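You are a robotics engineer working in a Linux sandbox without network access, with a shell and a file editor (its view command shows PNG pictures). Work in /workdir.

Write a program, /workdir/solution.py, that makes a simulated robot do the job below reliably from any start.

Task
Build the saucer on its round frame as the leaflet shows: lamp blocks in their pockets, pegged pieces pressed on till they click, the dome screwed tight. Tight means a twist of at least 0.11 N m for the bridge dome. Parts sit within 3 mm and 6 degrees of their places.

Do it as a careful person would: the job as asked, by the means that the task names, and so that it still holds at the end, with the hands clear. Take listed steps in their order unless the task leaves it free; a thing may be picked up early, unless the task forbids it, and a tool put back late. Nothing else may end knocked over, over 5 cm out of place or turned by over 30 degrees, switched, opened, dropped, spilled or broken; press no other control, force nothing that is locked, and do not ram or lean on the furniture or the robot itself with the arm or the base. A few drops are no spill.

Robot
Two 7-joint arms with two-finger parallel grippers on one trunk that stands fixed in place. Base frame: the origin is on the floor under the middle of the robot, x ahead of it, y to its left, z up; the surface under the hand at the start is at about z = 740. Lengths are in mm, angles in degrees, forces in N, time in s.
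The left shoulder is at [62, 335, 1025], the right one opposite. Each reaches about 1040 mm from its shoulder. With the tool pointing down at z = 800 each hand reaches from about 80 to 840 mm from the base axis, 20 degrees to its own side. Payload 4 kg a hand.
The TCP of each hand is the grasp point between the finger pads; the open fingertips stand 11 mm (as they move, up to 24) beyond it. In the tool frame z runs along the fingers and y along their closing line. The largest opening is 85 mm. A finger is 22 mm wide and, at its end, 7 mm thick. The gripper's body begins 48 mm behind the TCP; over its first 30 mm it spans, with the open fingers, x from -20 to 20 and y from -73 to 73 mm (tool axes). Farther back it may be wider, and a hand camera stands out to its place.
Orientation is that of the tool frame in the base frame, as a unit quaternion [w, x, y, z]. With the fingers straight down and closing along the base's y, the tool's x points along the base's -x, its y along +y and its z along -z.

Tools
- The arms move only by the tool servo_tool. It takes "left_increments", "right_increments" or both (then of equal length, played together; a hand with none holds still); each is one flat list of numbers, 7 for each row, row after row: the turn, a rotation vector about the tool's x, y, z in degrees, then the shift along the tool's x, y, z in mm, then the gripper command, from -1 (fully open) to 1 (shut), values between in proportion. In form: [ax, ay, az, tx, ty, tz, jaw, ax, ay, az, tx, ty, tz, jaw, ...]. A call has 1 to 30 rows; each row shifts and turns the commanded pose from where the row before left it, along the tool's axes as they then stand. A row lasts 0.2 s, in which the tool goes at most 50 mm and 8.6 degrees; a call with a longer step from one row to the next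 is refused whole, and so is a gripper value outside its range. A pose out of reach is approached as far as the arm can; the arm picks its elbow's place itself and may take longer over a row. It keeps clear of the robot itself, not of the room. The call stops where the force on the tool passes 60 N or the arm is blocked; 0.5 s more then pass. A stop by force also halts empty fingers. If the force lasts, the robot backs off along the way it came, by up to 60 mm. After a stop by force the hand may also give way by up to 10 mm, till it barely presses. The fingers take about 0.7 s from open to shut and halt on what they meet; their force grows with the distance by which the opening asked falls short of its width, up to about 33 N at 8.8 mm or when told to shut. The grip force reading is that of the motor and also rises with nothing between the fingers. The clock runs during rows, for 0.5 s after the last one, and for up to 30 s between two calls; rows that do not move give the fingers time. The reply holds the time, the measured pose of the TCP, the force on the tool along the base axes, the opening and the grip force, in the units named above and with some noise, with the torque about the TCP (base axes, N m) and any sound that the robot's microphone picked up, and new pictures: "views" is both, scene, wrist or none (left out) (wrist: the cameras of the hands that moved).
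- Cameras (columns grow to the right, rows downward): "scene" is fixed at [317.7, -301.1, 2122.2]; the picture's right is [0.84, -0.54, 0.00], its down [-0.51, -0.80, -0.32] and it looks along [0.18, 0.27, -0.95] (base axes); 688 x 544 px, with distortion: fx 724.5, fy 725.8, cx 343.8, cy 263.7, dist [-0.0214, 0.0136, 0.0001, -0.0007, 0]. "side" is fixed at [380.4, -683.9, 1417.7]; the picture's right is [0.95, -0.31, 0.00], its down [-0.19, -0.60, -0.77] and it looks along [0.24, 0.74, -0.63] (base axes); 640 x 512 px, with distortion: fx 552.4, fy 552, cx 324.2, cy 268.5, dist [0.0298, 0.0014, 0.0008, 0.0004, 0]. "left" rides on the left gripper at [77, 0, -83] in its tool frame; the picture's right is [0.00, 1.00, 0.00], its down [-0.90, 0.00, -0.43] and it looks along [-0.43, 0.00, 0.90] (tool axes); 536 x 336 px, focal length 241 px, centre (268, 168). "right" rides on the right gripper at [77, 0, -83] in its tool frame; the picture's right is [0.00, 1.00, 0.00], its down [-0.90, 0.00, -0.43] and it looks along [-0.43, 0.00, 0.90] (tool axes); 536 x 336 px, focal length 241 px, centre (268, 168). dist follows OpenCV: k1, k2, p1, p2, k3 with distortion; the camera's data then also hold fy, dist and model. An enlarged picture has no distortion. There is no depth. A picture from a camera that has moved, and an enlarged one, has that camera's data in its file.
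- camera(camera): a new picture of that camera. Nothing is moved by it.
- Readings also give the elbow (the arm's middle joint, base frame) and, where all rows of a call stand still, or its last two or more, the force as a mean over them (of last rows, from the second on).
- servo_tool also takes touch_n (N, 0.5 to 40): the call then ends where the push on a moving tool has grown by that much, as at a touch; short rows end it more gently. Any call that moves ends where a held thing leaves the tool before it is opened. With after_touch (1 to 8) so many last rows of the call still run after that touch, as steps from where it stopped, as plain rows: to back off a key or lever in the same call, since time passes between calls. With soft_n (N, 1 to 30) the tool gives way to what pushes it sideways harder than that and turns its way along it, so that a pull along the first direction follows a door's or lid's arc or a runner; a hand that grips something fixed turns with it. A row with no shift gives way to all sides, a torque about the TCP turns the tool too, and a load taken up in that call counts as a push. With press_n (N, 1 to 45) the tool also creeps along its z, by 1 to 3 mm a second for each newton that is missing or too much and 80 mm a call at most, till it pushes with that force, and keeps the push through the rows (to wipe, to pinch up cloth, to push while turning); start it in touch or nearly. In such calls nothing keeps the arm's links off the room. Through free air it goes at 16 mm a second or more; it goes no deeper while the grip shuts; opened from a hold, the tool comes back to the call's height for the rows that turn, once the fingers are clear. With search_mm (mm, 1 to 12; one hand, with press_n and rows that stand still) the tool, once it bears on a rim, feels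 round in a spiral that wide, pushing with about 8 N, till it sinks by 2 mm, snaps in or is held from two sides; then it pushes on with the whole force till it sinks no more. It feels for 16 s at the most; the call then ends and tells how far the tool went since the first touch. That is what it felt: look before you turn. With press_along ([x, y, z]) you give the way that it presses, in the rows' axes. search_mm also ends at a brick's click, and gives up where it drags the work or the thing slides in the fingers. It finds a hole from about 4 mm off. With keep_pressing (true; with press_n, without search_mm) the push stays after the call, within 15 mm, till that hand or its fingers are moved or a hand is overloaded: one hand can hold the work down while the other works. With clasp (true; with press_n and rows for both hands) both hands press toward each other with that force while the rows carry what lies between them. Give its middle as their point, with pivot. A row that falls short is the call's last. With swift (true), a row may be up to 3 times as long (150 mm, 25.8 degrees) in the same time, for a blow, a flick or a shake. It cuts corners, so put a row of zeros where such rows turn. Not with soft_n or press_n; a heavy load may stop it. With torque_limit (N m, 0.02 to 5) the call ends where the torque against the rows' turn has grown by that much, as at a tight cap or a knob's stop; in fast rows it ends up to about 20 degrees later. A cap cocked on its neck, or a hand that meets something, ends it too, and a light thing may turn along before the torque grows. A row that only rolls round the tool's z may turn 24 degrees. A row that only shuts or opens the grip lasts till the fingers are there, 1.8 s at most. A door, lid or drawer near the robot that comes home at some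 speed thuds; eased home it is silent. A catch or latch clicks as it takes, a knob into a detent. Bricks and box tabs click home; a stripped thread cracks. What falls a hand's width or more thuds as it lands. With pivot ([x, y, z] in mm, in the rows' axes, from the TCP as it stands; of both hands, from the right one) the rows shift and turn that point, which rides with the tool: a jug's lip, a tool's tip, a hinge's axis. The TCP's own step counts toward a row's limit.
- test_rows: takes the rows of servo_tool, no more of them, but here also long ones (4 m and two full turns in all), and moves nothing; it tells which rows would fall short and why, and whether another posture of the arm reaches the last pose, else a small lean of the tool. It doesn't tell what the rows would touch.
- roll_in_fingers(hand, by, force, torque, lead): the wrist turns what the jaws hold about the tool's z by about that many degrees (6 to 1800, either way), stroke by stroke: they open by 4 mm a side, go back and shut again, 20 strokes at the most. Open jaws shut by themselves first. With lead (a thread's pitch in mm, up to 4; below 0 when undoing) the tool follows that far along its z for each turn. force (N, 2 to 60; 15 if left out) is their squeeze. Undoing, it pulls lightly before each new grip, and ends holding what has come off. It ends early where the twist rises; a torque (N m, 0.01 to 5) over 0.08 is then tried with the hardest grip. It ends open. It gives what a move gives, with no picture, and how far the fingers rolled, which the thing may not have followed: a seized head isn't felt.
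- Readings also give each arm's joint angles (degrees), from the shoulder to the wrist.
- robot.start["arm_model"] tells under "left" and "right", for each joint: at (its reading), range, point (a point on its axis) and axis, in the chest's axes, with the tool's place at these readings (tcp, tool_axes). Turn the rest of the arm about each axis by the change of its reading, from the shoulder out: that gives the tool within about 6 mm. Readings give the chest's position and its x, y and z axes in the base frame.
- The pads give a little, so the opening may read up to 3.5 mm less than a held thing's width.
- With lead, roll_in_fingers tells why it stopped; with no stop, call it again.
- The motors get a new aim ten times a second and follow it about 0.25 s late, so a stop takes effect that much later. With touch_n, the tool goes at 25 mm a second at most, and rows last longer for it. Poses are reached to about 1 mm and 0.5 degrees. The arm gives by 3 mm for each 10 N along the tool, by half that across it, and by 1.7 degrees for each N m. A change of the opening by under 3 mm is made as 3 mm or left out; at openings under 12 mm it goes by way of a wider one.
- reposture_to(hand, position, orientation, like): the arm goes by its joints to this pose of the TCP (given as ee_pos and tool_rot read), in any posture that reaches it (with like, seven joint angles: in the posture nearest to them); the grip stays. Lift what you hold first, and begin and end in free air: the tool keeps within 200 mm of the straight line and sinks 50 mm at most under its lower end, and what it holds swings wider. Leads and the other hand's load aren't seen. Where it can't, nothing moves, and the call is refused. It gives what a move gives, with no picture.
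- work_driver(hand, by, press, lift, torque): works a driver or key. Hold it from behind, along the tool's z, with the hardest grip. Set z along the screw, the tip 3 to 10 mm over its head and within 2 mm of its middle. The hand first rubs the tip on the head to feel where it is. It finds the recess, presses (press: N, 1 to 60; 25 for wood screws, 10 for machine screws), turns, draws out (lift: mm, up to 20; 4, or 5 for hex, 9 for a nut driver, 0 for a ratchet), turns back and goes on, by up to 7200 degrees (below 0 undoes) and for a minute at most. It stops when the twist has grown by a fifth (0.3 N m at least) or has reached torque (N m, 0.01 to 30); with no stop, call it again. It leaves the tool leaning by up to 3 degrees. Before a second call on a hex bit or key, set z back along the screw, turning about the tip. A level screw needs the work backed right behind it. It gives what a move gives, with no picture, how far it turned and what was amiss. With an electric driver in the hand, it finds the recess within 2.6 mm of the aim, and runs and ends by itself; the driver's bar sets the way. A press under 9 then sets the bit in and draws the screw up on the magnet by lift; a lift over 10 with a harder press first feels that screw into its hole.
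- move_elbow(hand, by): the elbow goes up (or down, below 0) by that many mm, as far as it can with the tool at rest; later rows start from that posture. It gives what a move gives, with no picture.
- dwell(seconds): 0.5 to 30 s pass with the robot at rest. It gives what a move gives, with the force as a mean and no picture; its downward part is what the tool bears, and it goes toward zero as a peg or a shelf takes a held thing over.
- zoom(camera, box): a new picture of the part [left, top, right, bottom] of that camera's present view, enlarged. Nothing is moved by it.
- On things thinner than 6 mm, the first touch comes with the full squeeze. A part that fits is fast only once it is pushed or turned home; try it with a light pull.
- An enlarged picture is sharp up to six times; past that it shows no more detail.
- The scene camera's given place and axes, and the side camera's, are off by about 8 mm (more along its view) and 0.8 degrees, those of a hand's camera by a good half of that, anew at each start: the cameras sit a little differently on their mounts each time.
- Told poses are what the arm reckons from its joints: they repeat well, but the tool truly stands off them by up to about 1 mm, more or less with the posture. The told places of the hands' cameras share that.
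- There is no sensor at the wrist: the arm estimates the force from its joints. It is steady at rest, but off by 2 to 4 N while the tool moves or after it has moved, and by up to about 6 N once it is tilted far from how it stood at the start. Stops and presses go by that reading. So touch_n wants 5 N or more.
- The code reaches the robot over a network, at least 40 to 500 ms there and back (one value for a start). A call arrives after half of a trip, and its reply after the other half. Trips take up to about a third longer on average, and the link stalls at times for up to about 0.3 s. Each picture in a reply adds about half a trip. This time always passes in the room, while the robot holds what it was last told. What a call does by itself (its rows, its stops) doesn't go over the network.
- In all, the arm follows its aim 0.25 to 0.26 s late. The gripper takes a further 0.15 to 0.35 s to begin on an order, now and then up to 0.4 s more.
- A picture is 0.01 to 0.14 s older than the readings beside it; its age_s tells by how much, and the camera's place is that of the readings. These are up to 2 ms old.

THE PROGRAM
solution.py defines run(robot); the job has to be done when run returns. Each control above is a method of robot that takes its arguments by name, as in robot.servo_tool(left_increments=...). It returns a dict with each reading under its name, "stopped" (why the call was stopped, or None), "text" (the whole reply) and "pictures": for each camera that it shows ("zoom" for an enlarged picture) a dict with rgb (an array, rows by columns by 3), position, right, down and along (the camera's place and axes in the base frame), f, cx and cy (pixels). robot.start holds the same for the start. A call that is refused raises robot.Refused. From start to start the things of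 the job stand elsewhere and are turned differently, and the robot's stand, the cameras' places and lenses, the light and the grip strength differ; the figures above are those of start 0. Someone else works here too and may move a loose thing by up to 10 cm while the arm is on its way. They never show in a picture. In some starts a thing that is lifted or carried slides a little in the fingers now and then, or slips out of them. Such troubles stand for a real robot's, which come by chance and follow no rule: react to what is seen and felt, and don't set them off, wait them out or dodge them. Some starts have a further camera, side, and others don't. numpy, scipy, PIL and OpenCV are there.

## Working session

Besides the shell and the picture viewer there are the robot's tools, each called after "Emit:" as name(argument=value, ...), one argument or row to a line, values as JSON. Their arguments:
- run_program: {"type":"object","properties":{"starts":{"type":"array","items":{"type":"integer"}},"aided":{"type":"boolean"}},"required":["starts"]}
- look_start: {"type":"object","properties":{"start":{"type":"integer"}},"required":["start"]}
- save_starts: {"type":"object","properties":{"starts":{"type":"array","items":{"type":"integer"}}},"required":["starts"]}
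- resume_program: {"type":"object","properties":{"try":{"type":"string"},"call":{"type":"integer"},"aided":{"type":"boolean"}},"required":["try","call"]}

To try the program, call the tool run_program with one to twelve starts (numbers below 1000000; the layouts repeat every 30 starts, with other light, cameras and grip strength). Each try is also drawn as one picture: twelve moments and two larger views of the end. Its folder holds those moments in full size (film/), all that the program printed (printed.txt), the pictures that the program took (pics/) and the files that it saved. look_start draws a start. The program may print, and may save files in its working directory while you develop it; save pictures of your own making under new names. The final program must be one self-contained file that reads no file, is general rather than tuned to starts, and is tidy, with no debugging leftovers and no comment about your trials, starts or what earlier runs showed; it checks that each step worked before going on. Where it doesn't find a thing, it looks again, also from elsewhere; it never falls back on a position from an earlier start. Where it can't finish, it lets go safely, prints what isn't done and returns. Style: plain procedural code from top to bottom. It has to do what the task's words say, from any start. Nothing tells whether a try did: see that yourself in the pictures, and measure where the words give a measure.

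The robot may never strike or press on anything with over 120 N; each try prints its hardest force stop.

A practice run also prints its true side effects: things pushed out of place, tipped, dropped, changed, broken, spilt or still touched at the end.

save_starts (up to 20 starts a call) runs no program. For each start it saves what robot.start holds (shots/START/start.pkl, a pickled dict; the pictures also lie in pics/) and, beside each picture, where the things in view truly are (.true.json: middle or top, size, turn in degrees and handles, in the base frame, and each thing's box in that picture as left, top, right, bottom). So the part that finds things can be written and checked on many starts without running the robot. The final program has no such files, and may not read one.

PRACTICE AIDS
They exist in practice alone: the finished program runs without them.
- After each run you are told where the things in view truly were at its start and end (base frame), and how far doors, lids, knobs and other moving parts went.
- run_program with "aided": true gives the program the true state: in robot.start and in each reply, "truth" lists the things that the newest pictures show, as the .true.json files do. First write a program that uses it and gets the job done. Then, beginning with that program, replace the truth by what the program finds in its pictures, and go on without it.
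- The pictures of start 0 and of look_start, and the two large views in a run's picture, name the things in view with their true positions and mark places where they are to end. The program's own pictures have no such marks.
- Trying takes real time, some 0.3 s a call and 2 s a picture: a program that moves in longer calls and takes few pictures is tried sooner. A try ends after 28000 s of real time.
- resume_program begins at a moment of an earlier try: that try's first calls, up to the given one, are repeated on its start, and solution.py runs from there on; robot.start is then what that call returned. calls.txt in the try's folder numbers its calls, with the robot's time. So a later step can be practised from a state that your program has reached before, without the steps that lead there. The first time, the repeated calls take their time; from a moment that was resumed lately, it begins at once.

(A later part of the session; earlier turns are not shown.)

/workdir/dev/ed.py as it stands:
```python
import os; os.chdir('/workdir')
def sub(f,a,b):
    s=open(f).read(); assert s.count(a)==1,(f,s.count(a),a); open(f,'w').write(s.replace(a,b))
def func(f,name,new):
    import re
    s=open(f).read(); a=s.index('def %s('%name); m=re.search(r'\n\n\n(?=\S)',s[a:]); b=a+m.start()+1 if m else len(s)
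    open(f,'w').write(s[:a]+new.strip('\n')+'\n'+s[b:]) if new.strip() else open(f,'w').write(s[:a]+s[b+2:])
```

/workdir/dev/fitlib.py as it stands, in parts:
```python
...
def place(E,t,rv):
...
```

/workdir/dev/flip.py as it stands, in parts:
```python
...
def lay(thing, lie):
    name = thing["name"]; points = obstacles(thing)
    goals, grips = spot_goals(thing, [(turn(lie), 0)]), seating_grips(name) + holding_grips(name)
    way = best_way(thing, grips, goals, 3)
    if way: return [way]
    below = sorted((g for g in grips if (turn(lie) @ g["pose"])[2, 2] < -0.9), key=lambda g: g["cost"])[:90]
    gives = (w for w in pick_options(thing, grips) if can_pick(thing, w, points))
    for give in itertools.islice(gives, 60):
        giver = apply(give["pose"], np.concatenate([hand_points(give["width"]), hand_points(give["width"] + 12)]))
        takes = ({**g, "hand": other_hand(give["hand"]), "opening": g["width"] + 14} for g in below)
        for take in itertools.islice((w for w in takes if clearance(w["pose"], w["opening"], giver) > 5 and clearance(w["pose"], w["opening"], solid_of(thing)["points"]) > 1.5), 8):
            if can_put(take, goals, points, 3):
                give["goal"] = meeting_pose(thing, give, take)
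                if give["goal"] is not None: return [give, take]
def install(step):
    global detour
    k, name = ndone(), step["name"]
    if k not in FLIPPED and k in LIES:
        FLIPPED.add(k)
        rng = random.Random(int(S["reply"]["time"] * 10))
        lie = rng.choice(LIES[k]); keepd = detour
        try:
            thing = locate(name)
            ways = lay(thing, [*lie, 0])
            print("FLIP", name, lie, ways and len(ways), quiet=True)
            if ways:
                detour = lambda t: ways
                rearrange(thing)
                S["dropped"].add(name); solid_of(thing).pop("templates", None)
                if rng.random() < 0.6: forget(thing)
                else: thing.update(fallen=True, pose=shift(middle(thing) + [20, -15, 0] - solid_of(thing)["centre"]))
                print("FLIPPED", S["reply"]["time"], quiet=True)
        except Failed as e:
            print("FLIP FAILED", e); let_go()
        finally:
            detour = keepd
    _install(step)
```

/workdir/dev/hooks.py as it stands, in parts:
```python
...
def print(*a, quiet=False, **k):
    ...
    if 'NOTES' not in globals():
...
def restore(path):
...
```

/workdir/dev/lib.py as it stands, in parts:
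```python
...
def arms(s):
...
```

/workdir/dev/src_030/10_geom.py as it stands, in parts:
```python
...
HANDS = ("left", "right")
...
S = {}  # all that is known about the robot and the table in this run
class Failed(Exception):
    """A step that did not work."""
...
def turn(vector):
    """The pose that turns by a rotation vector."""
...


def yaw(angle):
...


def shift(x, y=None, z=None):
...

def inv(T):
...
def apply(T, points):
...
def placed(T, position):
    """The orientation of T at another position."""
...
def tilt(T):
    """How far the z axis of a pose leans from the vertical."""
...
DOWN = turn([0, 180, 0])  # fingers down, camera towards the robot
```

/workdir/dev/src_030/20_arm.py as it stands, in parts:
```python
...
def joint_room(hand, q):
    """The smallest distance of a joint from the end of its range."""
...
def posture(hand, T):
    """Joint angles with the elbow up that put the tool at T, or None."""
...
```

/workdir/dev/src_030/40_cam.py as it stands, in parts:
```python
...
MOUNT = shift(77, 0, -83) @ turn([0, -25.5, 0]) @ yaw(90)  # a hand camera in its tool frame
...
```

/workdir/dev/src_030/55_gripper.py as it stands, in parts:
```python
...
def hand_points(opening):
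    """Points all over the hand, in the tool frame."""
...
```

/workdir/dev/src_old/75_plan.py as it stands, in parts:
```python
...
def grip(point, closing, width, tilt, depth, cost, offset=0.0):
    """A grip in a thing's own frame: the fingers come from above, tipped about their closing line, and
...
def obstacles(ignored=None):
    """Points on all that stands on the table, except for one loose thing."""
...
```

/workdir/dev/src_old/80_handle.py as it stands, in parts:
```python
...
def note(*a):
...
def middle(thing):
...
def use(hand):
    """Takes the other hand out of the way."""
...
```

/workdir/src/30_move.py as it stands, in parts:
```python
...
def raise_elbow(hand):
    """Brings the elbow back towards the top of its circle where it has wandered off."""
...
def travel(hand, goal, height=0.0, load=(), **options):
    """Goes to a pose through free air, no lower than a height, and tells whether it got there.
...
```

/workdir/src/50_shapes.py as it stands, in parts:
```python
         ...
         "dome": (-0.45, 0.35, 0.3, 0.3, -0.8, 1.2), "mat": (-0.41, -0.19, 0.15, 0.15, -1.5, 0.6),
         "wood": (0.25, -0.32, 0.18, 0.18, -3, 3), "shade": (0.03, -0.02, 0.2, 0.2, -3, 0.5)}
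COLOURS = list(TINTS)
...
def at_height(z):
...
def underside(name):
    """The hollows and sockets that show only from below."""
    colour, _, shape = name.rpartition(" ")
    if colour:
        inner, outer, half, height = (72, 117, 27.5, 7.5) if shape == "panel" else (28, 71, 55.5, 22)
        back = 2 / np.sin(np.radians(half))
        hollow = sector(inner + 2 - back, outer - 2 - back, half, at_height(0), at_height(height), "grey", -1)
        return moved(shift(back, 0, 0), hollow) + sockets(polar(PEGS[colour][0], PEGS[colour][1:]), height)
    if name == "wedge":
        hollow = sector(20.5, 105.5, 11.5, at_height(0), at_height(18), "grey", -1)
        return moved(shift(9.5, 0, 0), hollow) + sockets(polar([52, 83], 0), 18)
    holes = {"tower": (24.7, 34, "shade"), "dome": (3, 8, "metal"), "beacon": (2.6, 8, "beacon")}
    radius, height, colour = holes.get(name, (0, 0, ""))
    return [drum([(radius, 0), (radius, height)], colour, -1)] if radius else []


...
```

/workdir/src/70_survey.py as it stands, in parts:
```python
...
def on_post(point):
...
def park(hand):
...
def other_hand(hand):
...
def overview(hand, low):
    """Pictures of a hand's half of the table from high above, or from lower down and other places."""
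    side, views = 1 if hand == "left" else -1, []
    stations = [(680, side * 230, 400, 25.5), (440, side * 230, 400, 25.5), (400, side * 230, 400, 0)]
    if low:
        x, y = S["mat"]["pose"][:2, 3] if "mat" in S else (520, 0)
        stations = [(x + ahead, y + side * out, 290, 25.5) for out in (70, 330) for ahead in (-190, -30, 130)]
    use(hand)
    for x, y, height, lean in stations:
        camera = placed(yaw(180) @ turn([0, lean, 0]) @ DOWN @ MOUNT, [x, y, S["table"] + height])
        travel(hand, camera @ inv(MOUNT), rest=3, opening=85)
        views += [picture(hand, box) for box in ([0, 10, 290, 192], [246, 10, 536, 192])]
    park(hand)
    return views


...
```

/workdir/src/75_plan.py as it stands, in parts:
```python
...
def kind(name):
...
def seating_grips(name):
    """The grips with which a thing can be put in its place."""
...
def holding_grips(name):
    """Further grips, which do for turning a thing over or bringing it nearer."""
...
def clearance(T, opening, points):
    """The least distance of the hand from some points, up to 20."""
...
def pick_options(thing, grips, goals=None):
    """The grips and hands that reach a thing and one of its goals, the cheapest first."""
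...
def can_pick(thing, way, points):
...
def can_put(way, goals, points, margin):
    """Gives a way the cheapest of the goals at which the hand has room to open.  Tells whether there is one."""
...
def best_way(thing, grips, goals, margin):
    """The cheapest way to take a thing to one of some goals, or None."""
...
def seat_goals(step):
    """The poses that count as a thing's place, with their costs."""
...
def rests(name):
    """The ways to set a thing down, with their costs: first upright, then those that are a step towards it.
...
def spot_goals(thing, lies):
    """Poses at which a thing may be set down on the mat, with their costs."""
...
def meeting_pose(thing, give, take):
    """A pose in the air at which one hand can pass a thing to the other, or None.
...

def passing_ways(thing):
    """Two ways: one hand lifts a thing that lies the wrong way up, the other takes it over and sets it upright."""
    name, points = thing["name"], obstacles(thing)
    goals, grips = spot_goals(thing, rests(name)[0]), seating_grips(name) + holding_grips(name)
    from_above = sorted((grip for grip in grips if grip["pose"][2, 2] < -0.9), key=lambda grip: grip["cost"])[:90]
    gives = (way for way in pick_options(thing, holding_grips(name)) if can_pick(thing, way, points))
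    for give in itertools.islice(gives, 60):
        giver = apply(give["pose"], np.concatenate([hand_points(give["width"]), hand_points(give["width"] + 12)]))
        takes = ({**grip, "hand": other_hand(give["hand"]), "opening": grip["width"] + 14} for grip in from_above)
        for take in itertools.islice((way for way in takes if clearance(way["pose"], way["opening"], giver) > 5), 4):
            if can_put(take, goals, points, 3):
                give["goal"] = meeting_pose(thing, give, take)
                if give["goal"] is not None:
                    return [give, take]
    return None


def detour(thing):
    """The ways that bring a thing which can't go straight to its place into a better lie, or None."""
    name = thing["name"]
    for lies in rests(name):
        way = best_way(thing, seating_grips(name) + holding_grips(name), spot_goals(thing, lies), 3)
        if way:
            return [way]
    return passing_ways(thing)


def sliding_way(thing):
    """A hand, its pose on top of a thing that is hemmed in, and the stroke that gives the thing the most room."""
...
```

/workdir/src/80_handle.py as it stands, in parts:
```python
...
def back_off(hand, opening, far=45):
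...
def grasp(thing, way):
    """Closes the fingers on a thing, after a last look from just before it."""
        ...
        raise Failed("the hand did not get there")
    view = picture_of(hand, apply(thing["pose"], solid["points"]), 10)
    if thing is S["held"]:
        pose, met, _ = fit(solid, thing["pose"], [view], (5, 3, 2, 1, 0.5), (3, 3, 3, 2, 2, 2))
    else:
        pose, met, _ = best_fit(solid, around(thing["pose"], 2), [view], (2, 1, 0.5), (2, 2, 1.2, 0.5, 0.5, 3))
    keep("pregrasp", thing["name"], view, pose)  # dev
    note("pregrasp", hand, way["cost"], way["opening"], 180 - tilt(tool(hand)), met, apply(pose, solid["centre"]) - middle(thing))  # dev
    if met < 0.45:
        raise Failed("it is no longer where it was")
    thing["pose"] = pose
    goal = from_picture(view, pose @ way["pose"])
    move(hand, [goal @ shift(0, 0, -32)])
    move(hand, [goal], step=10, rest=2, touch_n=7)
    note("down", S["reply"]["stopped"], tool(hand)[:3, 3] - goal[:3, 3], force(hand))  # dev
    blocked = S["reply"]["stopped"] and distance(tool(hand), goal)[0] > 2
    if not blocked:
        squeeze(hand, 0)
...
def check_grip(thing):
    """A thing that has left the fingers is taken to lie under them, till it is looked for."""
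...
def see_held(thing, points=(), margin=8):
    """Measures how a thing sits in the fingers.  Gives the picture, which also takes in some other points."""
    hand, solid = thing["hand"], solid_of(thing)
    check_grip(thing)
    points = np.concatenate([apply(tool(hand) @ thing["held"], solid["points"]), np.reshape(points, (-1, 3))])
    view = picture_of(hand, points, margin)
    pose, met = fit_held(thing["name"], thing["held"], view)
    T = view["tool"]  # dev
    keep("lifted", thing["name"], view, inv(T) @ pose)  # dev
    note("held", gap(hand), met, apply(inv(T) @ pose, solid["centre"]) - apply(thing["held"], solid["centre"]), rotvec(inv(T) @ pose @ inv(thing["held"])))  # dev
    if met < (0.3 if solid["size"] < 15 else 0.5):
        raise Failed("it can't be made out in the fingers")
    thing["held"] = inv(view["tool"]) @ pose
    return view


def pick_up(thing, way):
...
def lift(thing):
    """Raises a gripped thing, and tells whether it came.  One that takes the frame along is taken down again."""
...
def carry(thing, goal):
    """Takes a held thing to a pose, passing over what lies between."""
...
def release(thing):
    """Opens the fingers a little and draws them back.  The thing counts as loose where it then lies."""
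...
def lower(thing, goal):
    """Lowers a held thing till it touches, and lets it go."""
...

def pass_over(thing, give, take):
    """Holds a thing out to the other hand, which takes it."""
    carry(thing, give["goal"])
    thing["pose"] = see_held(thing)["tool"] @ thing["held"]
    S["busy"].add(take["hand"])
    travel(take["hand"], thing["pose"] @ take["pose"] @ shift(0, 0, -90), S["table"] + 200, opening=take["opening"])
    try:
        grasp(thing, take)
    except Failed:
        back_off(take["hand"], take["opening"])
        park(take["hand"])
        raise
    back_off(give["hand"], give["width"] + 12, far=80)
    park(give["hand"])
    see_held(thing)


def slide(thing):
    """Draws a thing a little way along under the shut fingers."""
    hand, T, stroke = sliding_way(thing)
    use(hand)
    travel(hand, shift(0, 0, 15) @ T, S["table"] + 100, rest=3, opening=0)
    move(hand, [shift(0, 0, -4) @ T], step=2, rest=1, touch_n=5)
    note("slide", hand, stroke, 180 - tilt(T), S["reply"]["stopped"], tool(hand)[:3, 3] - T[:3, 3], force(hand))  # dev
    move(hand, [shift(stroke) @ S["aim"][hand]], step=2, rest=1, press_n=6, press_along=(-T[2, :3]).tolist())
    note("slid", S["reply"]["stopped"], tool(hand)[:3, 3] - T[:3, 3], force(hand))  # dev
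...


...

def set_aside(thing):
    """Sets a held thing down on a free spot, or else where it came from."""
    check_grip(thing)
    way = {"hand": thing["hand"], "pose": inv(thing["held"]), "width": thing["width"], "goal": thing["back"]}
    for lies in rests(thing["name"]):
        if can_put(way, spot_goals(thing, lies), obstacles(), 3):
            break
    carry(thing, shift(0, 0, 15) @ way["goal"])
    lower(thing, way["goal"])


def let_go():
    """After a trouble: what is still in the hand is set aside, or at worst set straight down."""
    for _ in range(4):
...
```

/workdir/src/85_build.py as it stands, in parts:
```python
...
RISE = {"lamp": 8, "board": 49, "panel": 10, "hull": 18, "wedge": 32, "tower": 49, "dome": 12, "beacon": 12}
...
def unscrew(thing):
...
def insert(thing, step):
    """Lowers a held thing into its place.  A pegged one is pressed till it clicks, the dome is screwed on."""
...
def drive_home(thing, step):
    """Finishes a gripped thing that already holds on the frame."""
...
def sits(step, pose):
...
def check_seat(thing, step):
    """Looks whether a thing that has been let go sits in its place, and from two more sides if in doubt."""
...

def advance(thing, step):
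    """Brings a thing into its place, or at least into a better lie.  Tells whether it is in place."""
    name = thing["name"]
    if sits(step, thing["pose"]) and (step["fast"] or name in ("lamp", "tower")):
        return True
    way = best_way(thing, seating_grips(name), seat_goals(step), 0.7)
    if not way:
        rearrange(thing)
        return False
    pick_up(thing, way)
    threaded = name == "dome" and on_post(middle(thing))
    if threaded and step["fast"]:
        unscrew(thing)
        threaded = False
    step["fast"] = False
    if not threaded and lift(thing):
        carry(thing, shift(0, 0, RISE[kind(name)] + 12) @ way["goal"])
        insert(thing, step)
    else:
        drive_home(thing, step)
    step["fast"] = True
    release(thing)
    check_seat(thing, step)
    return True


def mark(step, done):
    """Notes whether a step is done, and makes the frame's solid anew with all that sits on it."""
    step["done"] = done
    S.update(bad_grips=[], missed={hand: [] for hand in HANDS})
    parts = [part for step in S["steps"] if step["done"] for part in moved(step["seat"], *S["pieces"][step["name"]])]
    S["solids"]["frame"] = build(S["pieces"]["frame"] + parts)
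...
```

```bash
cd /workdir && cp -r src dev/src_034 && cat > /tmp/e1.py <<'EOF'
exec(open('dev/ed.py').read())
H='src/80_handle.py'; P='src/75_plan.py'; B='src/85_build.py'; SH='src/50_shapes.py'
sub(H,'''    if met < 0.45:
        raise Failed("it is no longer where it was")''','''    if met < (0.45 if tilt(pose) < 45 else 0.3):
        raise Failed("it is no longer where it was")''')
sub(H,'''    if met < (0.3 if solid["size"] < 15 else 0.5):''','''    if met < (0.5 if solid["size"] > 15 and tilt(pose) < 45 else 0.3):''')
func(H,'pass_over','''
def pass_over(thing, give, take):
    """Holds a thing out to the other hand, which takes it."""
    carry(thing, give["goal"])
    raise_elbow(give["hand"])
    thing["pose"] = see_held(thing)["tool"] @ thing["held"]
    S["busy"].add(take["hand"])
    try:
        travel(take["hand"], thing["pose"] @ take["pose"] @ shift(0, 0, -90), S["table"] + 200, opening=take["opening"])
        grasp(thing, take)
        back_off(give["hand"], give["width"] + 12, far=80)
    except Failed:
        back_off(other_hand(thing["hand"]), 85)
        raise
    finally:
        park(other_hand(thing["hand"]))
    see_held(thing)
''')
func(H,'rearrange','''
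def rearrange(thing, ways):
    """Sets a thing down anew."""
    note("detour", [(w["hand"], w["width"], round(w["cost"], 1), w["goal"][:3, 3].round().tolist(), round(tilt(w["goal"]))) for w in ways])  # dev
    pick_up(thing, ways[0])
    if not lift(thing):
        release(thing)
        raise Failed("it is stuck")
    bring(thing, ways, 15)
    see_held(thing)
    lower(thing, ways[-1]["goal"])
''')
sub(H,'''def slide(thing):''','''def bring(thing, ways, rise):
    """Takes a lifted thing over the goal of the last way, from hand to hand if there are two."""
    if len(ways) > 1:
        pass_over(thing, *ways)
    carry(thing, shift(0, 0, rise) @ ways[-1]["goal"])


def slide(thing):''')
func(H,'set_aside','''
def set_aside(thing):
    """Sets a held thing down on a free spot, or where it came from, or else as it hangs under the upright hand."""
    check_grip(thing)
    way = {"hand": thing["hand"], "pose": inv(thing["held"]), "width": thing["width"]}
    choices = [(spot_goals(thing, lies), 3) for lies in rests(thing["name"])]
    choices += [((thing["back"][None], np.zeros(1)), 0.3), (spot_goals(thing, [(placed(DOWN @ thing["held"], 0), 0)]), 1)]
    if not any(can_put(way, goals, obstacles(), margin) for goals, margin in choices):
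        raise Failed("there is no room to set it down")
    use(way["hand"])
    carry(thing, shift(0, 0, 15) @ way["goal"])
    lower(thing, way["goal"])
''')
func(P,'passing_ways','''
def passing_ways(thing, grips, goals, margin):
    """Two ways: one hand lifts a thing that lies the wrong way up, the other takes it over and on to a goal."""
    points = obstacles(thing)
    from_above = sorted((grip for grip in grips if grip["pose"][2, 2] < -0.9), key=lambda grip: grip["cost"])[:90]
    gives = (way for way in pick_options(thing, holding_grips(thing["name"])) if can_pick(thing, way, points))
    for give in itertools.islice(gives, 60):
        giver = apply(give["pose"], np.concatenate([hand_points(give["width"]), hand_points(give["width"] + 12)]))
        takes = ({**grip, "hand": other_hand(give["hand"]), "opening": grip["width"] + 14} for grip in from_above)
        for take in itertools.islice((way for way in takes if clearance(way["pose"], way["opening"], giver) > 5), 4):
            if can_put(take, goals, points, margin):
                give["goal"] = meeting_pose(thing, give, take)
                if give["goal"] is not None:
                    return [give, take]
    return []
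''')
func(P,'detour','''
def detour(thing):
    """The ways that bring a thing which can't go straight to its place into a better lie, if there are any."""
    name = thing["name"]
    grips = seating_grips(name) + holding_grips(name)
    for lies in rests(name):
        ways = direct_way(thing, grips, spot_goals(thing, lies), 3)
        if ways:
            return ways
    return passing_ways(thing, grips, spot_goals(thing, rests(name)[0]), 3)
''')
func(P,'best_way','''
def direct_way(thing, grips, goals, margin):
    """A list with the cheapest way in which one hand takes a thing to one of some goals, if there is any."""
    points = obstacles(thing)
    for way in pick_options(thing, grips, goals):
        if can_pick(thing, way, points) and can_put(way, goals, points, margin):
            return [way]
    return []
''')
func(B,'advance','''
def advance(thing, step):
    """Brings a thing into its place, or at least into a better lie.  Tells whether it is in place."""
    name = thing["name"]
    if sits(step, thing["pose"]) and (step["fast"] or name in ("lamp", "tower")):
        return True
    ways = direct_way(thing, seating_grips(name), seat_goals(step), 0.7)
    aside = [] if ways else detour(thing)
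    if aside:
        rearrange(thing, aside)
        return False
    ways = ways or passing_ways(thing, seating_grips(name), seat_goals(step), 0.7)
    if not ways:
        slide(thing)
        return False
    pick_up(thing, ways[0])
    threaded = name == "dome" and on_post(middle(thing))
    if threaded and step["fast"]:
        unscrew(thing)
        threaded = False
    step["fast"] = False
    if not threaded and lift(thing):
        bring(thing, ways, RISE[kind(name)] + 12)
        insert(thing, step)
    else:
        drive_home(thing, step)
    step["fast"] = True
    release(thing)
    check_seat(thing, step)
    return True
''')
sub(SH,'''"wood": (0.25, -0.32, 0.18, 0.18, -3, 3), "shade": (0.03, -0.02, 0.2, 0.2, -3, 0.5)}''','''"wood": (0.25, -0.32, 0.18, 0.18, -3, 3), "shade": (0.03, -0.02, 0.2, 0.2, -3, 0.5),
         "hollow": (0.02, -0.01, 0.2, 0.2, -3, 1.5)}''')
sub(SH,'''at_height(0), at_height(height), "grey", -1)''','''at_height(0), at_height(height), "hollow", -1)''')
sub(SH,'''at_height(0), at_height(18), "grey", -1)''','''at_height(0), at_height(18), "hollow", -1)''')
F='dev/flip.py'
sub(F,'''    way = best_way(thing, grips, goals, 3)
    if way: return [way]''','''    way = direct_way(thing, grips, goals, 3)
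    if way: return way''')
sub(F,'''                detour = lambda t: ways
                rearrange(thing)''','''                rearrange(thing, ways)''')
EOF
python3 /tmp/e1.py && ./mk.sh && grep -n "best_way" src/*.py dev/flip.py dev/t67.py; cat dev/t64.py; cat dev/t67.py; cat src/60_fit.py
```

```text
2571 solution.py
dev/t67.py:16:            w=best_way(thing,seating_grips(name),seat_goals(step),.7)
# regression of best_match over recorded inspections
exec(open('dev/t58.py').read().split("if __name__")[0])
import collections
acc=collections.defaultdict(list)
for run in sys.argv[1:]:
    for i,r in replay(run,lambda r:len(r)>7 and not r[5] and r[3][0][0]>.62 and len(r[2])):
        if r[1]=='lamp' and i%3: continue
        setup(run,r); S['dropped']=set(); sol=S['solids'][r[1]]
        sc,p=best_match(r[4],r[2],28); o=r[3][0]
        d=np.linalg.norm(apply(p,sol['centre'])-apply(o[1],sol['centre'])); a=angle_between(p[:3,2],o[1][:3,2])
        alt=max([refined(r[1],q,r[2])[0] for q in lookalikes(r[1],p)]+[0]) if r[1]!='beacon' else 0
        acc[kind(r[1])].append((o[0],sc,alt))
        if d>1 or a>6 or sc<o[0]-.05: print(run,i,r[1],'old %.2f new %.2f d %.1f a %.0f'%(o[0],sc,d,a),flush=True)
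for k,v in acc.items(): v=np.array(v); print(k,len(v),v.mean(0),v.min(0),'margin',(v[:,1]-v[:,2]).min().round(2))
# can the planner right each thing from each lie?
exec(open('dev/lib.py').read())
arms(887)
steps_of={'board':6,'red panel':9,'teal hull':13,'wedge':16,'tower':17,'dome':18,'beacon':19}
lies={'board':[(180,0),(0,180),(0,150),(150,0),(0,-150),(60,0),(0,90)],'red panel':[(180,0),(0,-173),(0,90),(0,-90)],'teal hull':[(180,0),(0,90),(0,-90),(90,0)],'wedge':[(180,0),(0,170),(90,0),(125,0)],'tower':[(0,180),(0,90)],'dome':[(0,180),(0,155),(0,140),(0,90)],'beacon':[(0,180),(0,90)]}
for name in sys.argv[1].split(','):
    name=name.replace('_',' ')
    restore('runs/030_start887/cp%02d.pkl'%steps_of[name]); step=steps_left()[0]
    thing=[t for t in S['loose'] if t['name']==name][0]; sol=solid_of(thing); spot=free_spots(thing)[0][0]
    for lie in lies[name]:
        res=[]
        for spin in (0,100,230):
            pose=yaw(spin)@turn([*lie,0])@shift(-sol['centre'])
            thing['pose']=shift(spot)@shift(0,0,-apply(pose,sol['points'])[:,2].min())@pose
            t=time.process_time()
            w=best_way(thing,seating_grips(name),seat_goals(step),.7)
            ways=None if w else detour(thing)
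            res.append(('direct' if w else 'NONE' if not ways else 'pass' if len(ways)>1 else 'to%d'%round(tilt(ways[0]['goal'])))+' %.0fs'%(time.process_time()-t))
        print(name,lie,res,flush=True)


# ---------------------------------------------------------------- fitting a solid's edges to pictures

def span_in_box(starts, rays, low, high):
    """The shares of their lengths at which rays enter and leave a box."""
    rays = np.where(np.abs(rays) < 1e-9, 1e-9, rays)
    a, b = (low - starts) / rays, (high - starts) / rays
    return np.maximum(np.minimum(a, b).max(-1), 0), np.minimum(np.maximum(a, b).min(-1), 1)


def behind(solid, pose, points, eye):
    """Which points a solid hides from the eye."""
    solid, starts = as_seen(solid, pose, eye), apply(inv(pose), points)
    rays = apply(inv(pose), eye) - starts
    enter, leave = span_in_box(starts, rays, solid["low"], solid["high"])
    hidden = leave > enter
    shares = enter[hidden, None] + (leave - enter)[hidden, None] * np.linspace(0, 1, 28) ** 1.5
    hidden[hidden] = contains(solid, starts[hidden, None] + shares[..., None] * rays[hidden, None]).any(1)
    return hidden


def in_sight(solid, pose, view, points, normals, others=()):
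    """Which surface points lie in the picture, hidden neither by solids nor by the fingers."""
    eye = camera_pose(view)[:3, 3]
    pixels = project(view, points)
    seen = ((pixels > 4) & (pixels < np.array(view["rgb"].shape[1::-1]) - 5)).all(1)
    starts = apply(inv(view["tool"]), points[seen])[:, None]
    boxes = gripper_boxes(view["gap"])[:8] + [[-1.2, -0.5, 0], [1.2, 0.5, 1.2]]
    enter, leave = span_in_box(starts, apply(inv(view["tool"]), eye) - starts, boxes[:, 0], boxes[:, 1])
    seen[seen] = (leave < enter).all(1)
    lifted = points + 1.75 * solid["cell"] * normals + 0.5 * units(eye - points)
    for other in [(solid, pose), *others]:
        seen[seen] = ~behind(*other, lifted[seen], eye)
    return seen


def facing_edges(solid, pose, towards):
    """The creases and outlines that face an eye: points, directions, outward normals and how clear they are."""
    edges = as_seen(solid, pose, towards)["edges"] @ pose[:3, :3].T
    points, directions, normals = edges[:, 0] + pose[:3, 3], edges[:, 1], edges[:, 2:]
    front = (normals * (towards - points)[:, None]).sum(2) > 0
    crease = (normals[:, 0] * normals[:, 1]).sum(1) < 0.85
    shown = (front[:, 0] != front[:, 1]) | (front[:, 0] & crease)
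    normals = normals[shown] * front[shown, :, None]
    lit = normals[:, :, 2].max(1)
    clear = np.interp(lit, [0.2, 0.8], [0.3, 1.0])
    return points[shown], directions[shown], units(normals.sum(1)), clear


def evenly(keep, stretches, most):
    """The numbers of some of the kept edges, evenly spread over their length."""
    lengths = np.linalg.norm(stretches, axis=1) * keep
    return np.nonzero(np.diff(np.floor(np.cumsum(lengths) / max(lengths.sum() / most, 1.0)), prepend=0))[0]


def visible_edges(solid, pose, view, others=(), most=700):
    points, directions, normals, clear = facing_edges(solid, pose, camera_pose(view)[:3, 3])
    keep = evenly(in_sight(solid, pose, view, points, normals, others), directions, most)
    return apply(inv(pose), points[keep]), units(directions[keep]) @ pose[:3, :3], clear[keep]


def smoothed(view, level):
    """The picture, made smaller by so many halvings."""
    if level not in view.setdefault("levels", {}):
        view["levels"][level] = cv2.pyrDown(smoothed(view, level - 1)) if level else cv2.GaussianBlur(
            view["rgb"].astype(np.float32), (0, 0), 0.7)
    return view["levels"][level]


def find_edges(view, pixels, normals, reach):
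    """Looks along each normal for the nearest clear edge.  Gives its offset in pixels and its strength."""
    level = int(np.clip(np.log2(reach / 4.5), 0, 3))
    scale = 2 ** level
    offsets = np.arange(-np.ceil(2 * reach / scale) - 2, np.ceil(2 * reach / scale) + 3) / 2
    line = pixels[:, None] / scale + offsets[:, None] * normals[:, None]
    beside = 1.3 * normals[:, None, ::-1] * [1, -1]
    colours = sum(cv2.remap(smoothed(view, level), (line + side * beside).astype(np.float32), None,
                            cv2.INTER_CUBIC, borderMode=cv2.BORDER_REPLICATE) for side in (-1, 0, 1)) / 3
    slope = np.linalg.norm(colours[:, 2:] - colours[:, :-2], axis=2)
    before, here, after, offsets = slope[:, :-2], slope[:, 1:-1], slope[:, 2:], offsets[2:-2] * scale
    strength = np.where((here >= before) & (here > after), here / (here + 15), 0)
    best = np.arange(len(pixels)), np.argmax(strength * np.exp(-0.5 * (offsets / reach) ** 2), 1)
    fine = 0.25 * scale * (before[best] - after[best]) / np.minimum(before[best] - 2 * here[best] + after[best], -1e-6)
    return offsets[best[1]] + np.clip(fine, -scale / 4, scale / 4), strength[best]


def edge_rows(solid, pose, view, edges, reach):
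    """For each edge point: how a motion of the solid shifts it, its miss (both in mm) and its strength."""
    camera = camera_pose(view)
    points = apply(pose, edges[0])
    pixels = project(view, points)
    normals = units((project(view, points + 0.1 * edges[1] @ pose[:3, :3].T) - pixels)[:, ::-1] * [1, -1])
    local = apply(inv(camera), points)
    size = np.maximum(local[:, 2], 20) / view["f"]
    pull = np.c_[normals, -(normals * local[:, :2]).sum(1) / np.maximum(local[:, 2], 20)] @ camera[:3, :3].T
    offsets, strength = find_edges(view, pixels, normals, np.clip(reach / size.mean(), 1.6, 50))
    levers = np.radians(np.cross(points - apply(pose, solid["centre"]), pull))
    return np.c_[pull, levers], offsets * size, strength, size.mean()


def nudged(solid, pose, step):
    return shift(step[:3]) @ about(apply(pose, solid["centre"]), step[3:]) @ pose


def fit(solid, pose, views, reaches=(5, 3, 2, 1, 0.5), doubt=(10, 10, 10, 15, 15, 15), others=(), axes=np.eye(4)):
    """Moves a solid till its edges lie on those of the pictures.

    The search for edges narrows through the reaches.  The doubt tells how far the given pose may be off,
    along and about the given axes.  Gives the pose, the share of the edges that were met, and the information matrix.
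    """
    weigh = np.kron(np.eye(2), axes[:3, :3]) / doubt
    prior, start = weigh @ weigh.T, pose
    met, information = 0.0, prior
    for reach in reaches:
        seen = [(view, visible_edges(solid, pose, view, others)) for view in views]
        seen = [(view, edges) for view, edges in seen if len(edges[0]) > 8]
        if not seen:
            return pose, 0.0, prior
        clear = np.concatenate([edges[2] for _, edges in seen])
        for _ in range(2):
            rows = [edge_rows(solid, pose, view, edges, reach) for view, edges in seen]
            J, miss, strength = (np.concatenate([row[i] for row in rows]) for i in range(3))
            pixel = np.concatenate([np.full(len(row[1]), row[3]) for row in rows])
            spread = np.maximum(reach / 3, 0.5 * pixel + 0.05)
            gone = np.r_[apply(pose, solid["centre"]) - apply(start, solid["centre"]), rotvec(pose @ inv(start))]
            step = np.zeros(6)
            for softness in (2, 1.5, 1, 1):
                close = 1 / (1 + ((miss - J @ step) / (softness * spread)) ** 2)
                weights = 0.15 * clear * strength ** 2 * (close / spread) ** 2
                information = J.T @ (weights[:, None] * J) + prior
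                step = np.linalg.solve(information, J.T @ (weights * miss) - prior @ gone)
            pose = nudged(solid, pose, step)
        hits = np.minimum(1.6 * strength, 1) * np.exp(-((miss - J @ step) / (pixel + 0.25)) ** 2)
        met = hits @ clear / clear.sum()
    return pose, met, information


def around(pose, mm):
    """A pose, and others in a ring about it."""
    return [pose] + [shift(polar(mm, angle)) @ pose for angle in range(0, 360, 45)]


def looks_alike(solid, A, B, views):
    """Whether two poses differ in little but their distance from the cameras."""
    a, b = apply(A, solid["centre"]), apply(B, solid["centre"])
    sights = [unit(a - camera_pose(view)[:3, 3]) for view in views]
    return np.linalg.norm(np.cross(b - a, sights), axis=1).max() < 1.2 and distance(A, B)[1] < 4


def best_fit(solid, starts, views, *arguments, **options):
    """Fits from the first start.  Unless that is very good, a different and clearly better fit replaces it."""
    first = fit(solid, starts[0], views, *arguments, **options)
    others = [fit(solid, start, views, *arguments, **options) for start in starts[1:] if first[1] < 0.85]
    better = [other for other in others
              if other[1] > first[1] + 0.08 and not looks_alike(solid, first[0], other[0], views)]
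    return max([first] + better, key=lambda result: result[1])
```

```bash
cd /workdir && cat > /tmp/e2.py <<'EOF'
exec(open('dev/ed.py').read())
H='src/80_handle.py'
func(H,'pass_over','''
def pass_over(thing, give, take):
    """Holds a thing out to the other hand, which takes it.  The hand that is then empty goes out of the way."""
    carry(thing, give["goal"])
    raise_elbow(give["hand"])
    thing["pose"] = see_held(thing)["tool"] @ thing["held"]
    S["busy"].add(take["hand"])
    try:
        travel(take["hand"], thing["pose"] @ take["pose"] @ shift(0, 0, -90), S["table"] + 200, opening=take["opening"])
        grasp(thing, take)
    finally:
        empty = take if thing["hand"] == give["hand"] else give
        back_off(empty["hand"], empty["width"] + 12, far=80)
        park(empty["hand"])
    see_held(thing)
''')
sub('dev/t67.py','w=best_way(','w=direct_way(')
EOF
python3 /tmp/e2.py && ./mk.sh && grep -n -i "stopped\|fell short\|FLIP\|: " runs/034_start887/notes.txt | head -60; echo; grep -n -i "stopped\|fell short\|FLIP\|: " runs/034_start0/notes.txt | head -60;  echo; grep -n -i "stopped\|fell short\|FLIP\|: " runs/034_start17/notes.txt | head -60
```

```text
2569 solution.py
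168:FLIP board (0, 150) 2
175:    !! stopped servo_tool stopped in row 5 (left hand): the arm was blocked; the commanded pose is now the measured one
176:FLIP FAILED the arm was stopped on its way
194:    press 20 ['the left tool went since the first touch: [-0.7, 0.1, -6.2]', 'heard: snap'] [-1.5, 2.9, 3.9] 16.0 634.4
202:FLIP yellow panel (0, -173) 2
215:FLIPPED 701.4
263:    press 20 ['the right tool went since the first touch: [-0.2, 0.1, -5.6]', 'heard: snap'] [-1.9, 1.5, 2.4] 46.0 902.1
285:    press 20 ['the left tool went since the first touch: [0.2, 0.6, -5.5]', 'heard: snap'] [-1.0, -0.3, 4.2] 46.0 954.7
306:    press 20 ['the left tool went since the first touch: [0.0, 0.2, -5.1]', 'heard: snap'] [0.1, -0.6, 4.5] 46.0 990.0
327:    press 20 ['the left tool went since the first touch: [1.0, 0.9, -5.4]', 'heard: snap'] [-0.4, 1.3, 2.7] 46.0 1031.7
349:    press 20 ['the left tool went since the first touch: [-0.2, -0.1, -5.2]', 'heard: snap'] [0.0, 0.1, 2.7] 46.0 1069.9
370:    press 20 ['the left tool went since the first touch: [0.0, 0.3, -5.6]', 'heard: snap'] [-0.5, 1.0, 3.4] 46.0 1109.8
377:FLIP teal hull (180, 0) 2
389:    lowered stopped in row 7 (left hand): the force on the tool changed by as much as was asked; the commanded pose now lies on the row's line, as far along as the tool got [1.11, 0.11, 1.29] [-0.7, 0.9, 2.4] 0.53 180.0
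390:FLIPPED 1177.2
411:    !! stopped servo_tool stopped in row 3 (left hand): the arm was blocked (upper arm on something outside); the commanded pose is now the measured one
430:    press 20 ['the left tool went since the first touch: [-2.3, 2.3, -8.3]'] [-0.4, 0.3, 0.6] 45.2 1323.3
431:    press 20 ['the left tool went since the first touch: [1.7, -1.7, -6.0]', 'heard: snap'] [-1.2, 1.2, 4.1] 45.2 1328.0
452:    press 20 ['the right tool went since the first touch: [-0.5, -0.4, -5.1]', 'heard: snap'] [-1.0, 1.6, 1.1] 45.2 1380.3
474:    press 20 ['the right tool went since the first touch: [-0.2, 0.4, -5.0]', 'heard: snap'] [-1.2, 0.0, 1.7] 45.2 1419.6
482:FLIP wedge (180, 0) 2
495:FLIPPED 1487.9
528:    press 20 ['the right tool went since the first touch: [0.5, 0.3, -5.9]', 'heard: snap'] [-3.3, 1.6, 2.3] 26.0 1664.9
535:FLIP tower (0, 180) 2
549:FLIPPED 1739.0
593:FLIP dome (0, 180) 2
606:FLIPPED 1944.9
641:    roll ['time: 2106.5', 'hardest press of base, trunk or arm so far: 61 N', 'stops so far: 2', 'fingers rolled: 320.0', 'strokes: 4'] [0.51, 1.9, 7.94] 46.8
642:    roll ['time: 2140.4', 'hardest press of base, trunk or arm so far: 61 N', 'stops so far: 2', 'fingers rolled: 320.0', 'strokes: 4'] [0.71, 1.2, 2.14] 46.8
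643:    roll ['time: 2163.8', 'hardest press of base, trunk or arm so far: 61 N', 'stops so far: 2', 'fingers rolled: 320.0', 'strokes: 3'] [0.81, 1.2, 1.54] 46.8
644:    roll ['time: 2196.5', 'hardest press of base, trunk or arm so far: 61 N', 'stops so far: 2', 'fingers rolled: 320.0', 'strokes: 3'] [0.71, 1.4, 3.04] 46.8
645:    !! stopped roll_in_fingers the twist at the wrist rose to the torque asked for
646:    roll ['time: 2225.0', 'hardest press of base, trunk or arm so far: 61 N', 'stops so far: 2', 'fingers rolled: 166.0', 'strokes: 3', 'stopped: the twist at the wrist rose to the torque asked for'] [0.91, 1.2, 2.54] 46.8
647:    !! stopped roll_in_fingers the twist at the wrist rose to the torque asked for
648:    roll ['time: 2238.6', 'hardest press of base, trunk or arm so far: 61 N', 'stops so far: 2', 'fingers rolled: 2.0', 'strokes: 2', 'stopped: the twist at the wrist rose to the torque asked for'] [0.71, 1.2, 2.84] 46.8
655:FLIP beacon (0, 180) None
681:    press 20 ['the right tool went since the first touch: [-0.6, 0.0, -6.5]', 'heard: snap'] [-1.0, -0.2, 1.1] 13.2 2310.3

167:    lowered stopped in row 8 (right hand): the force on the tool changed by as much as was asked; the commanded pose now lies on the row's line, as far along as the tool got [-0.1, -0.83, 2.05] [-0.9, 0.3, 2.3] 1.49 90.0
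199:FLIP board (0, 150) 2
210:FLIP FAILED it can't be made out in the fingers
211:    !! fell short left 375.35 [50.0, 103.0, -45.5, 7.4, -145.6, 91.5, 49.8]
213:    !! fell short left 376.21 [50.9, 103.9, -45.4, 4.4, -145.5, 90.5, 49.3]
215:    !! fell short left 377.38 [51.3, 104.3, -45.4, 2.9, -145.3, 90.2, 48.8]
217:    !! fell short left 378.49 [51.7, 104.7, -44.6, 1.3, -145.8, 89.8, 48.6]
220:    !! servo_tool heard: thud
259:board: it was not found
295:board: it was not found
333:board: it was not found
369:board: it was not found
370:Not done: board, yellow panel, blue panel, red panel, black panel, orange panel, green panel, teal hull, white hull, purple hull, wedge, tower, dome, beacon

180:lamp: it does not lie right in the fingers
181:    lowered stopped in row 7 (left hand): the force on the tool changed by as much as was asked; the commanded pose now lies on the row's line, as far along as the tool got [0.44, 0.21, 3.87] [-2.8, -0.9, 1.1] 39.48 10.0
204:FLIP board (0, 150) 2
215:FLIP FAILED it can't be made out in the fingers
216:    !! stopped servo_tool stopped in row 4 (left hand): the arm was blocked (hand on the other arm); the commanded pose is now the measured one
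217:the arm was stopped on its way
218:    !! fell short left 366.32 [56.2, 102.7, -33.6, 11.2, -127.3, 100.2, -177.6]
220:    !! fell short left 367.7 [55.4, 101.4, -33.6, 14.7, -127.1, 101.2, -176.1]
222:    !! fell short left 367.7 [55.4, 101.4, -33.6, 14.7, -127.1, 101.2, -176.1]
224:    lowered stopped in row 3 (left hand): the force on the tool changed by as much as was asked (hand on the other arm); the commanded pose now lies on the row's line, as far along as the tool got [1.5, 0.1, 26.04] [0.5, 3.9, 1.4] 159.91 27.17
225:    !! servo_tool heard: thud
227:    !! fell short right 69.36 [-49.7, -18.5, 0.0, 95.8, -22.7, 89.1, 47.4]
246:    !! fell short left 118.3 [4.0, -5.8, -36.8, 144.9, 33.8, 23.9, -70.5]
248:    !! fell short right 161.66 [-21.4, -6.7, -38.6, 145.1, 13.0, 16.2, -29.5]
265:board: it was not found
283:    !! fell short left 117.75 [18.3, -5.7, -24.4, 145.0, 36.4, 25.7, -73.7]
285:    !! fell short right 160.78 [-37.1, -8.4, -50.0, 145.1, -3.3, 15.5, -11.0]
301:board: it was not found
320:    !! fell short left 115.9 [4.0, -6.4, -36.2, 145.0, 32.2, 24.0, -68.7]
322:    !! fell short right 162.02 [-25.8, -7.0, -41.9, 145.1, 9.1, 15.7, -24.8]
338:board: it was not found
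356:    !! fell short left 118.77 [8.1, -5.6, -32.8, 145.1, 34.7, 23.7, -71.1]
358:    !! fell short right 161.6 [-38.3, -8.6, -51.7, 145.0, -1.9, 15.6, -13.0]
374:board: it was not found
375:Not done: board, yellow panel, blue panel, red panel, black panel, orange panel, green panel, teal hull, white hull, purple hull, wedge, tower, dome, beacon
```

```bash
cd /workdir && cat > /tmp/e3.py <<'EOF'
exec(open('dev/ed.py').read())
V='src/70_survey.py'
sub(V,'''        stations = [(x + ahead, y + side * out, 290, 25.5) for out in (70, 330) for ahead in (-190, -30, 130)]
''','''        stations = [(max(x + ahead, 440), y + side * out, 290, lean)
                    for out in (70, 330) for ahead, lean in ((-90, 0), (-30, 25.5), (130, 25.5))]
''')
EOF
python3 /tmp/e3.py && ./mk.sh && cat > /tmp/t.py <<'EOF'
exec(open('dev/lib.py').read())
for run,st in (('030_start887',887),('034_start17',17),('034_start0',0),('030_start911',911),('030_start716',716)):
    try: arms(st)
    except Exception as e: print(e); arms(887)
    restore('runs/%s/cp00.pkl'%run)
    x,y=S['mat']['pose'][:2,3]; out=[]
    for hand in HANDS:
        side=1 if hand=='left' else -1
        for o in (70,330):
            for ahead,lean in ((-90, 0), (-30, 25.5), (130, 25.5)):
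                T=placed(yaw(180) @ turn([0, lean, 0]) @ DOWN @ MOUNT, [max(x+ahead,440), y+side*o, S["table"] + 290])@inv(MOUNT)
                q=posture(hand,T); out.append(None if q is None else round(joint_room(hand,q)))
    print(run,round(x),round(y),S['mat']['half'].round(),out)
EOF
OMP_NUM_THREADS=1 python3 /tmp/t.py; cat dev/lib.py | head -40
```

```text
2570 solution.py
030_start887 435 -41 [160. 420.] [47, 31, 47, 27, 8, 26, 37, 21, 37, 27, 8, 26]
034_start17 437 -40 [160. 420.] [46, 31, 47, 27, 8, 27, 37, 21, 37, 27, 8, 26]
034_start0 638 62 [159. 419.] [52, 42, 62, 45, 34, 67, 49, 56, 47, 45, 34, 67]
030_start911 538 10 [160. 420.] [41, 32, 58, 27, 17, 44, 44, 35, 60, 27, 17, 44]
030_start716 438 60 [159. 419.] [35, 19, 36, 27, 8, 27, 49, 34, 50, 27, 8, 27]
import pickle,sys,glob,time,json,os
os.chdir('/workdir')
exec(compile(''.join(open(f).read() for f in sorted(glob.glob('src/*.py'))),'solution_dev','exec'))
np.set_printoptions(precision=2,suppress=True,linewidth=160)
S['mount']={h:MOUNT for h in HANDS}
S['table']=740.0
def old_view(f,hand='right',gap=85):
    p=pickle.load(open(f,'rb'))
    p=p[0] if isinstance(p,(tuple,list)) else p
    told=shift(p['position']); told[:3,:3]=Rotation.from_matrix(np.stack([p['right'],p['down'],p['along']],1)).as_matrix()
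    return dict(hand=hand,tool=told@inv(MOUNT),gap=gap,f=p['f'],rgb=p['rgb'],centre=np.array([p['cx'],p['cy']])-.5)
def draw(view,things,scale=1,others=(),crop=None):
    im=cv2.resize(view['rgb'][:,:,::-1],None,fx=scale,fy=scale,interpolation=cv2.INTER_CUBIC).copy()
    al=[]
    for solid,pose in things:
        e=visible_edges(solid,pose,view,others,most=5000)
        for (u,v),c in zip(project(view,apply(pose,e[0])),e[2]):
            al.append((u*scale,v*scale))
            cv2.circle(im,(int(((u+.5)*scale-.5)*16),int(((v+.5)*scale-.5)*16)),12,(255,0,255) if c>.6 else (255,255,0),-1,cv2.LINE_AA,4)
    if crop and al:
        c=((np.min(al,0)+np.max(al,0))/2).astype(int); im=cv2.getRectSubPix(im,crop,(float(c[0]),float(c[1])))
    return im
def tile(ims,cols,out='v/a.png'):
    H=max(i.shape[0] for i in ims); W=max(i.shape[1] for i in ims); rows=(len(ims)+cols-1)//cols
    m=np.zeros((rows*H,cols*W,3),np.uint8)
    for k,i in enumerate(ims): m[k//cols*H:k//cols*H+i.shape[0],k%cols*W:k%cols*W+i.shape[1]]=i
    cv2.imwrite(out,m)
def show(T): return '%s yaw %.1f tilt %.1f'%(np.round(T[:3,3],2),heading(T[:3,0]),angle_between(T[:3,2],UP))
SURV=(18,20,22,23,26,4,5,21,28,29,15,11)
def truth(s): return json.load(open(f'shots/{s%30}/pics/000_scene.true.json'))['things']
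def tname(n):
    w=n.split()
    return w[0]+' panel' if 'panel' in n else w[0]+' hull' if 'hull' in n else 'lamp' if 'lamp' in n else 'tower' if 'tower' in n else n
def tpose(t):
    n=tname(t['name']); a=90+PANELS[n.split()[0]] if 'panel' in n else 90+HULLS[n.split()[0]] if 'hull' in n else 0
    p=apply(yaw(a),S['solids'][n]['points']); c=(p.min(0)+p.max(0))/2
    return shift(t['centre'])@yaw(t['yaw'])@shift(-c)@yaw(a)
def best_views(V,p,k=3,margin=30):
    out=[]
    for v in V:
```

```bash
cd /workdir && sed -i 's/max(x + ahead, 440)/max(x + ahead, 460)/' src/70_survey.py && ./mk.sh && python3 dev/lint.py solution.py
```

```text
2570 solution.py
unused globals: ['os', 'DEBUG', 'CALLS', 'restore']
UNDEFINED attempt ['trouble']
UNDEFINED call ['refusal']
shadows evenly ['keep']
shadows visible_edges ['keep']
shadows upper_spots ['keep']
shadows template ['keep']
UNDEFINED install ['trouble']
long 1569 167 note("inspect", name, views and views[0]["hand"], score, apply(pose, s
long 1654 138 note("found frame", score, pose[:3, 3], heading(pose[:3, 0]), max([0] 
long 2021 137 note("pregrasp", hand, way["cost"], way["opening"], 180 - tilt(tool(ha
long 2088 162 note("held", gap(hand), met, apply(inv(T) @ pose, solid["centre"]) - a
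long 2204 146 note("detour", [(w["hand"], w["width"], round(w["cost"], 1), w["goal"]
long 2219 122 choices += [((thing["back"][None], np.zeros(1)), 0.3), (spot_goals(thi
long 2296 154 note("press", newtons, [l for l in S["reply"]["text"].splitlines() if 
long 2324 203 note("roll", [l for l in reply["text"].splitlines() if not l.startswit
long 2358 140 note("touch", S["reply"]["stopped"] is not None, tool(hand)[:3, 3] - l
long 2536 128 if isinstance(x, dict): return {k: strip(v) for k, v in x.items() if k
long 2543 124 print("   ", *[np.round(x, 2).tolist() if isinstance(x, (np.ndarray, f
long 2554 186 with open('elbows.txt', 'a') as f: builtins.print(reply['time'], name,
long 2555 126 if reply['stopped'] and not ('touch_n' in arguments or 'press_n' in ar
long 2561 121 print(ndone(), step['name'], 't', S['reply']['time'], 'cpu', round(tim
{'parked': 2, 'popped': 4, 'pieces': 4, 'cast': 3, 'dropped': 4, 'arms': 12, 'doubt': 4, 'mat': 18, 'held': 9, 'aim': 16, 'bad_grips': 2, 'missed': 2, 'steps': 4, 'robot': 3, 'leaflet': 6, 'busy': 6, 'heard': 4, 'reply': 17, 'frame': 33, 'mount': 3, 'loose': 11, 'table': 24, 'solids': 27, 'chest': 4, 'opening': 4}
```

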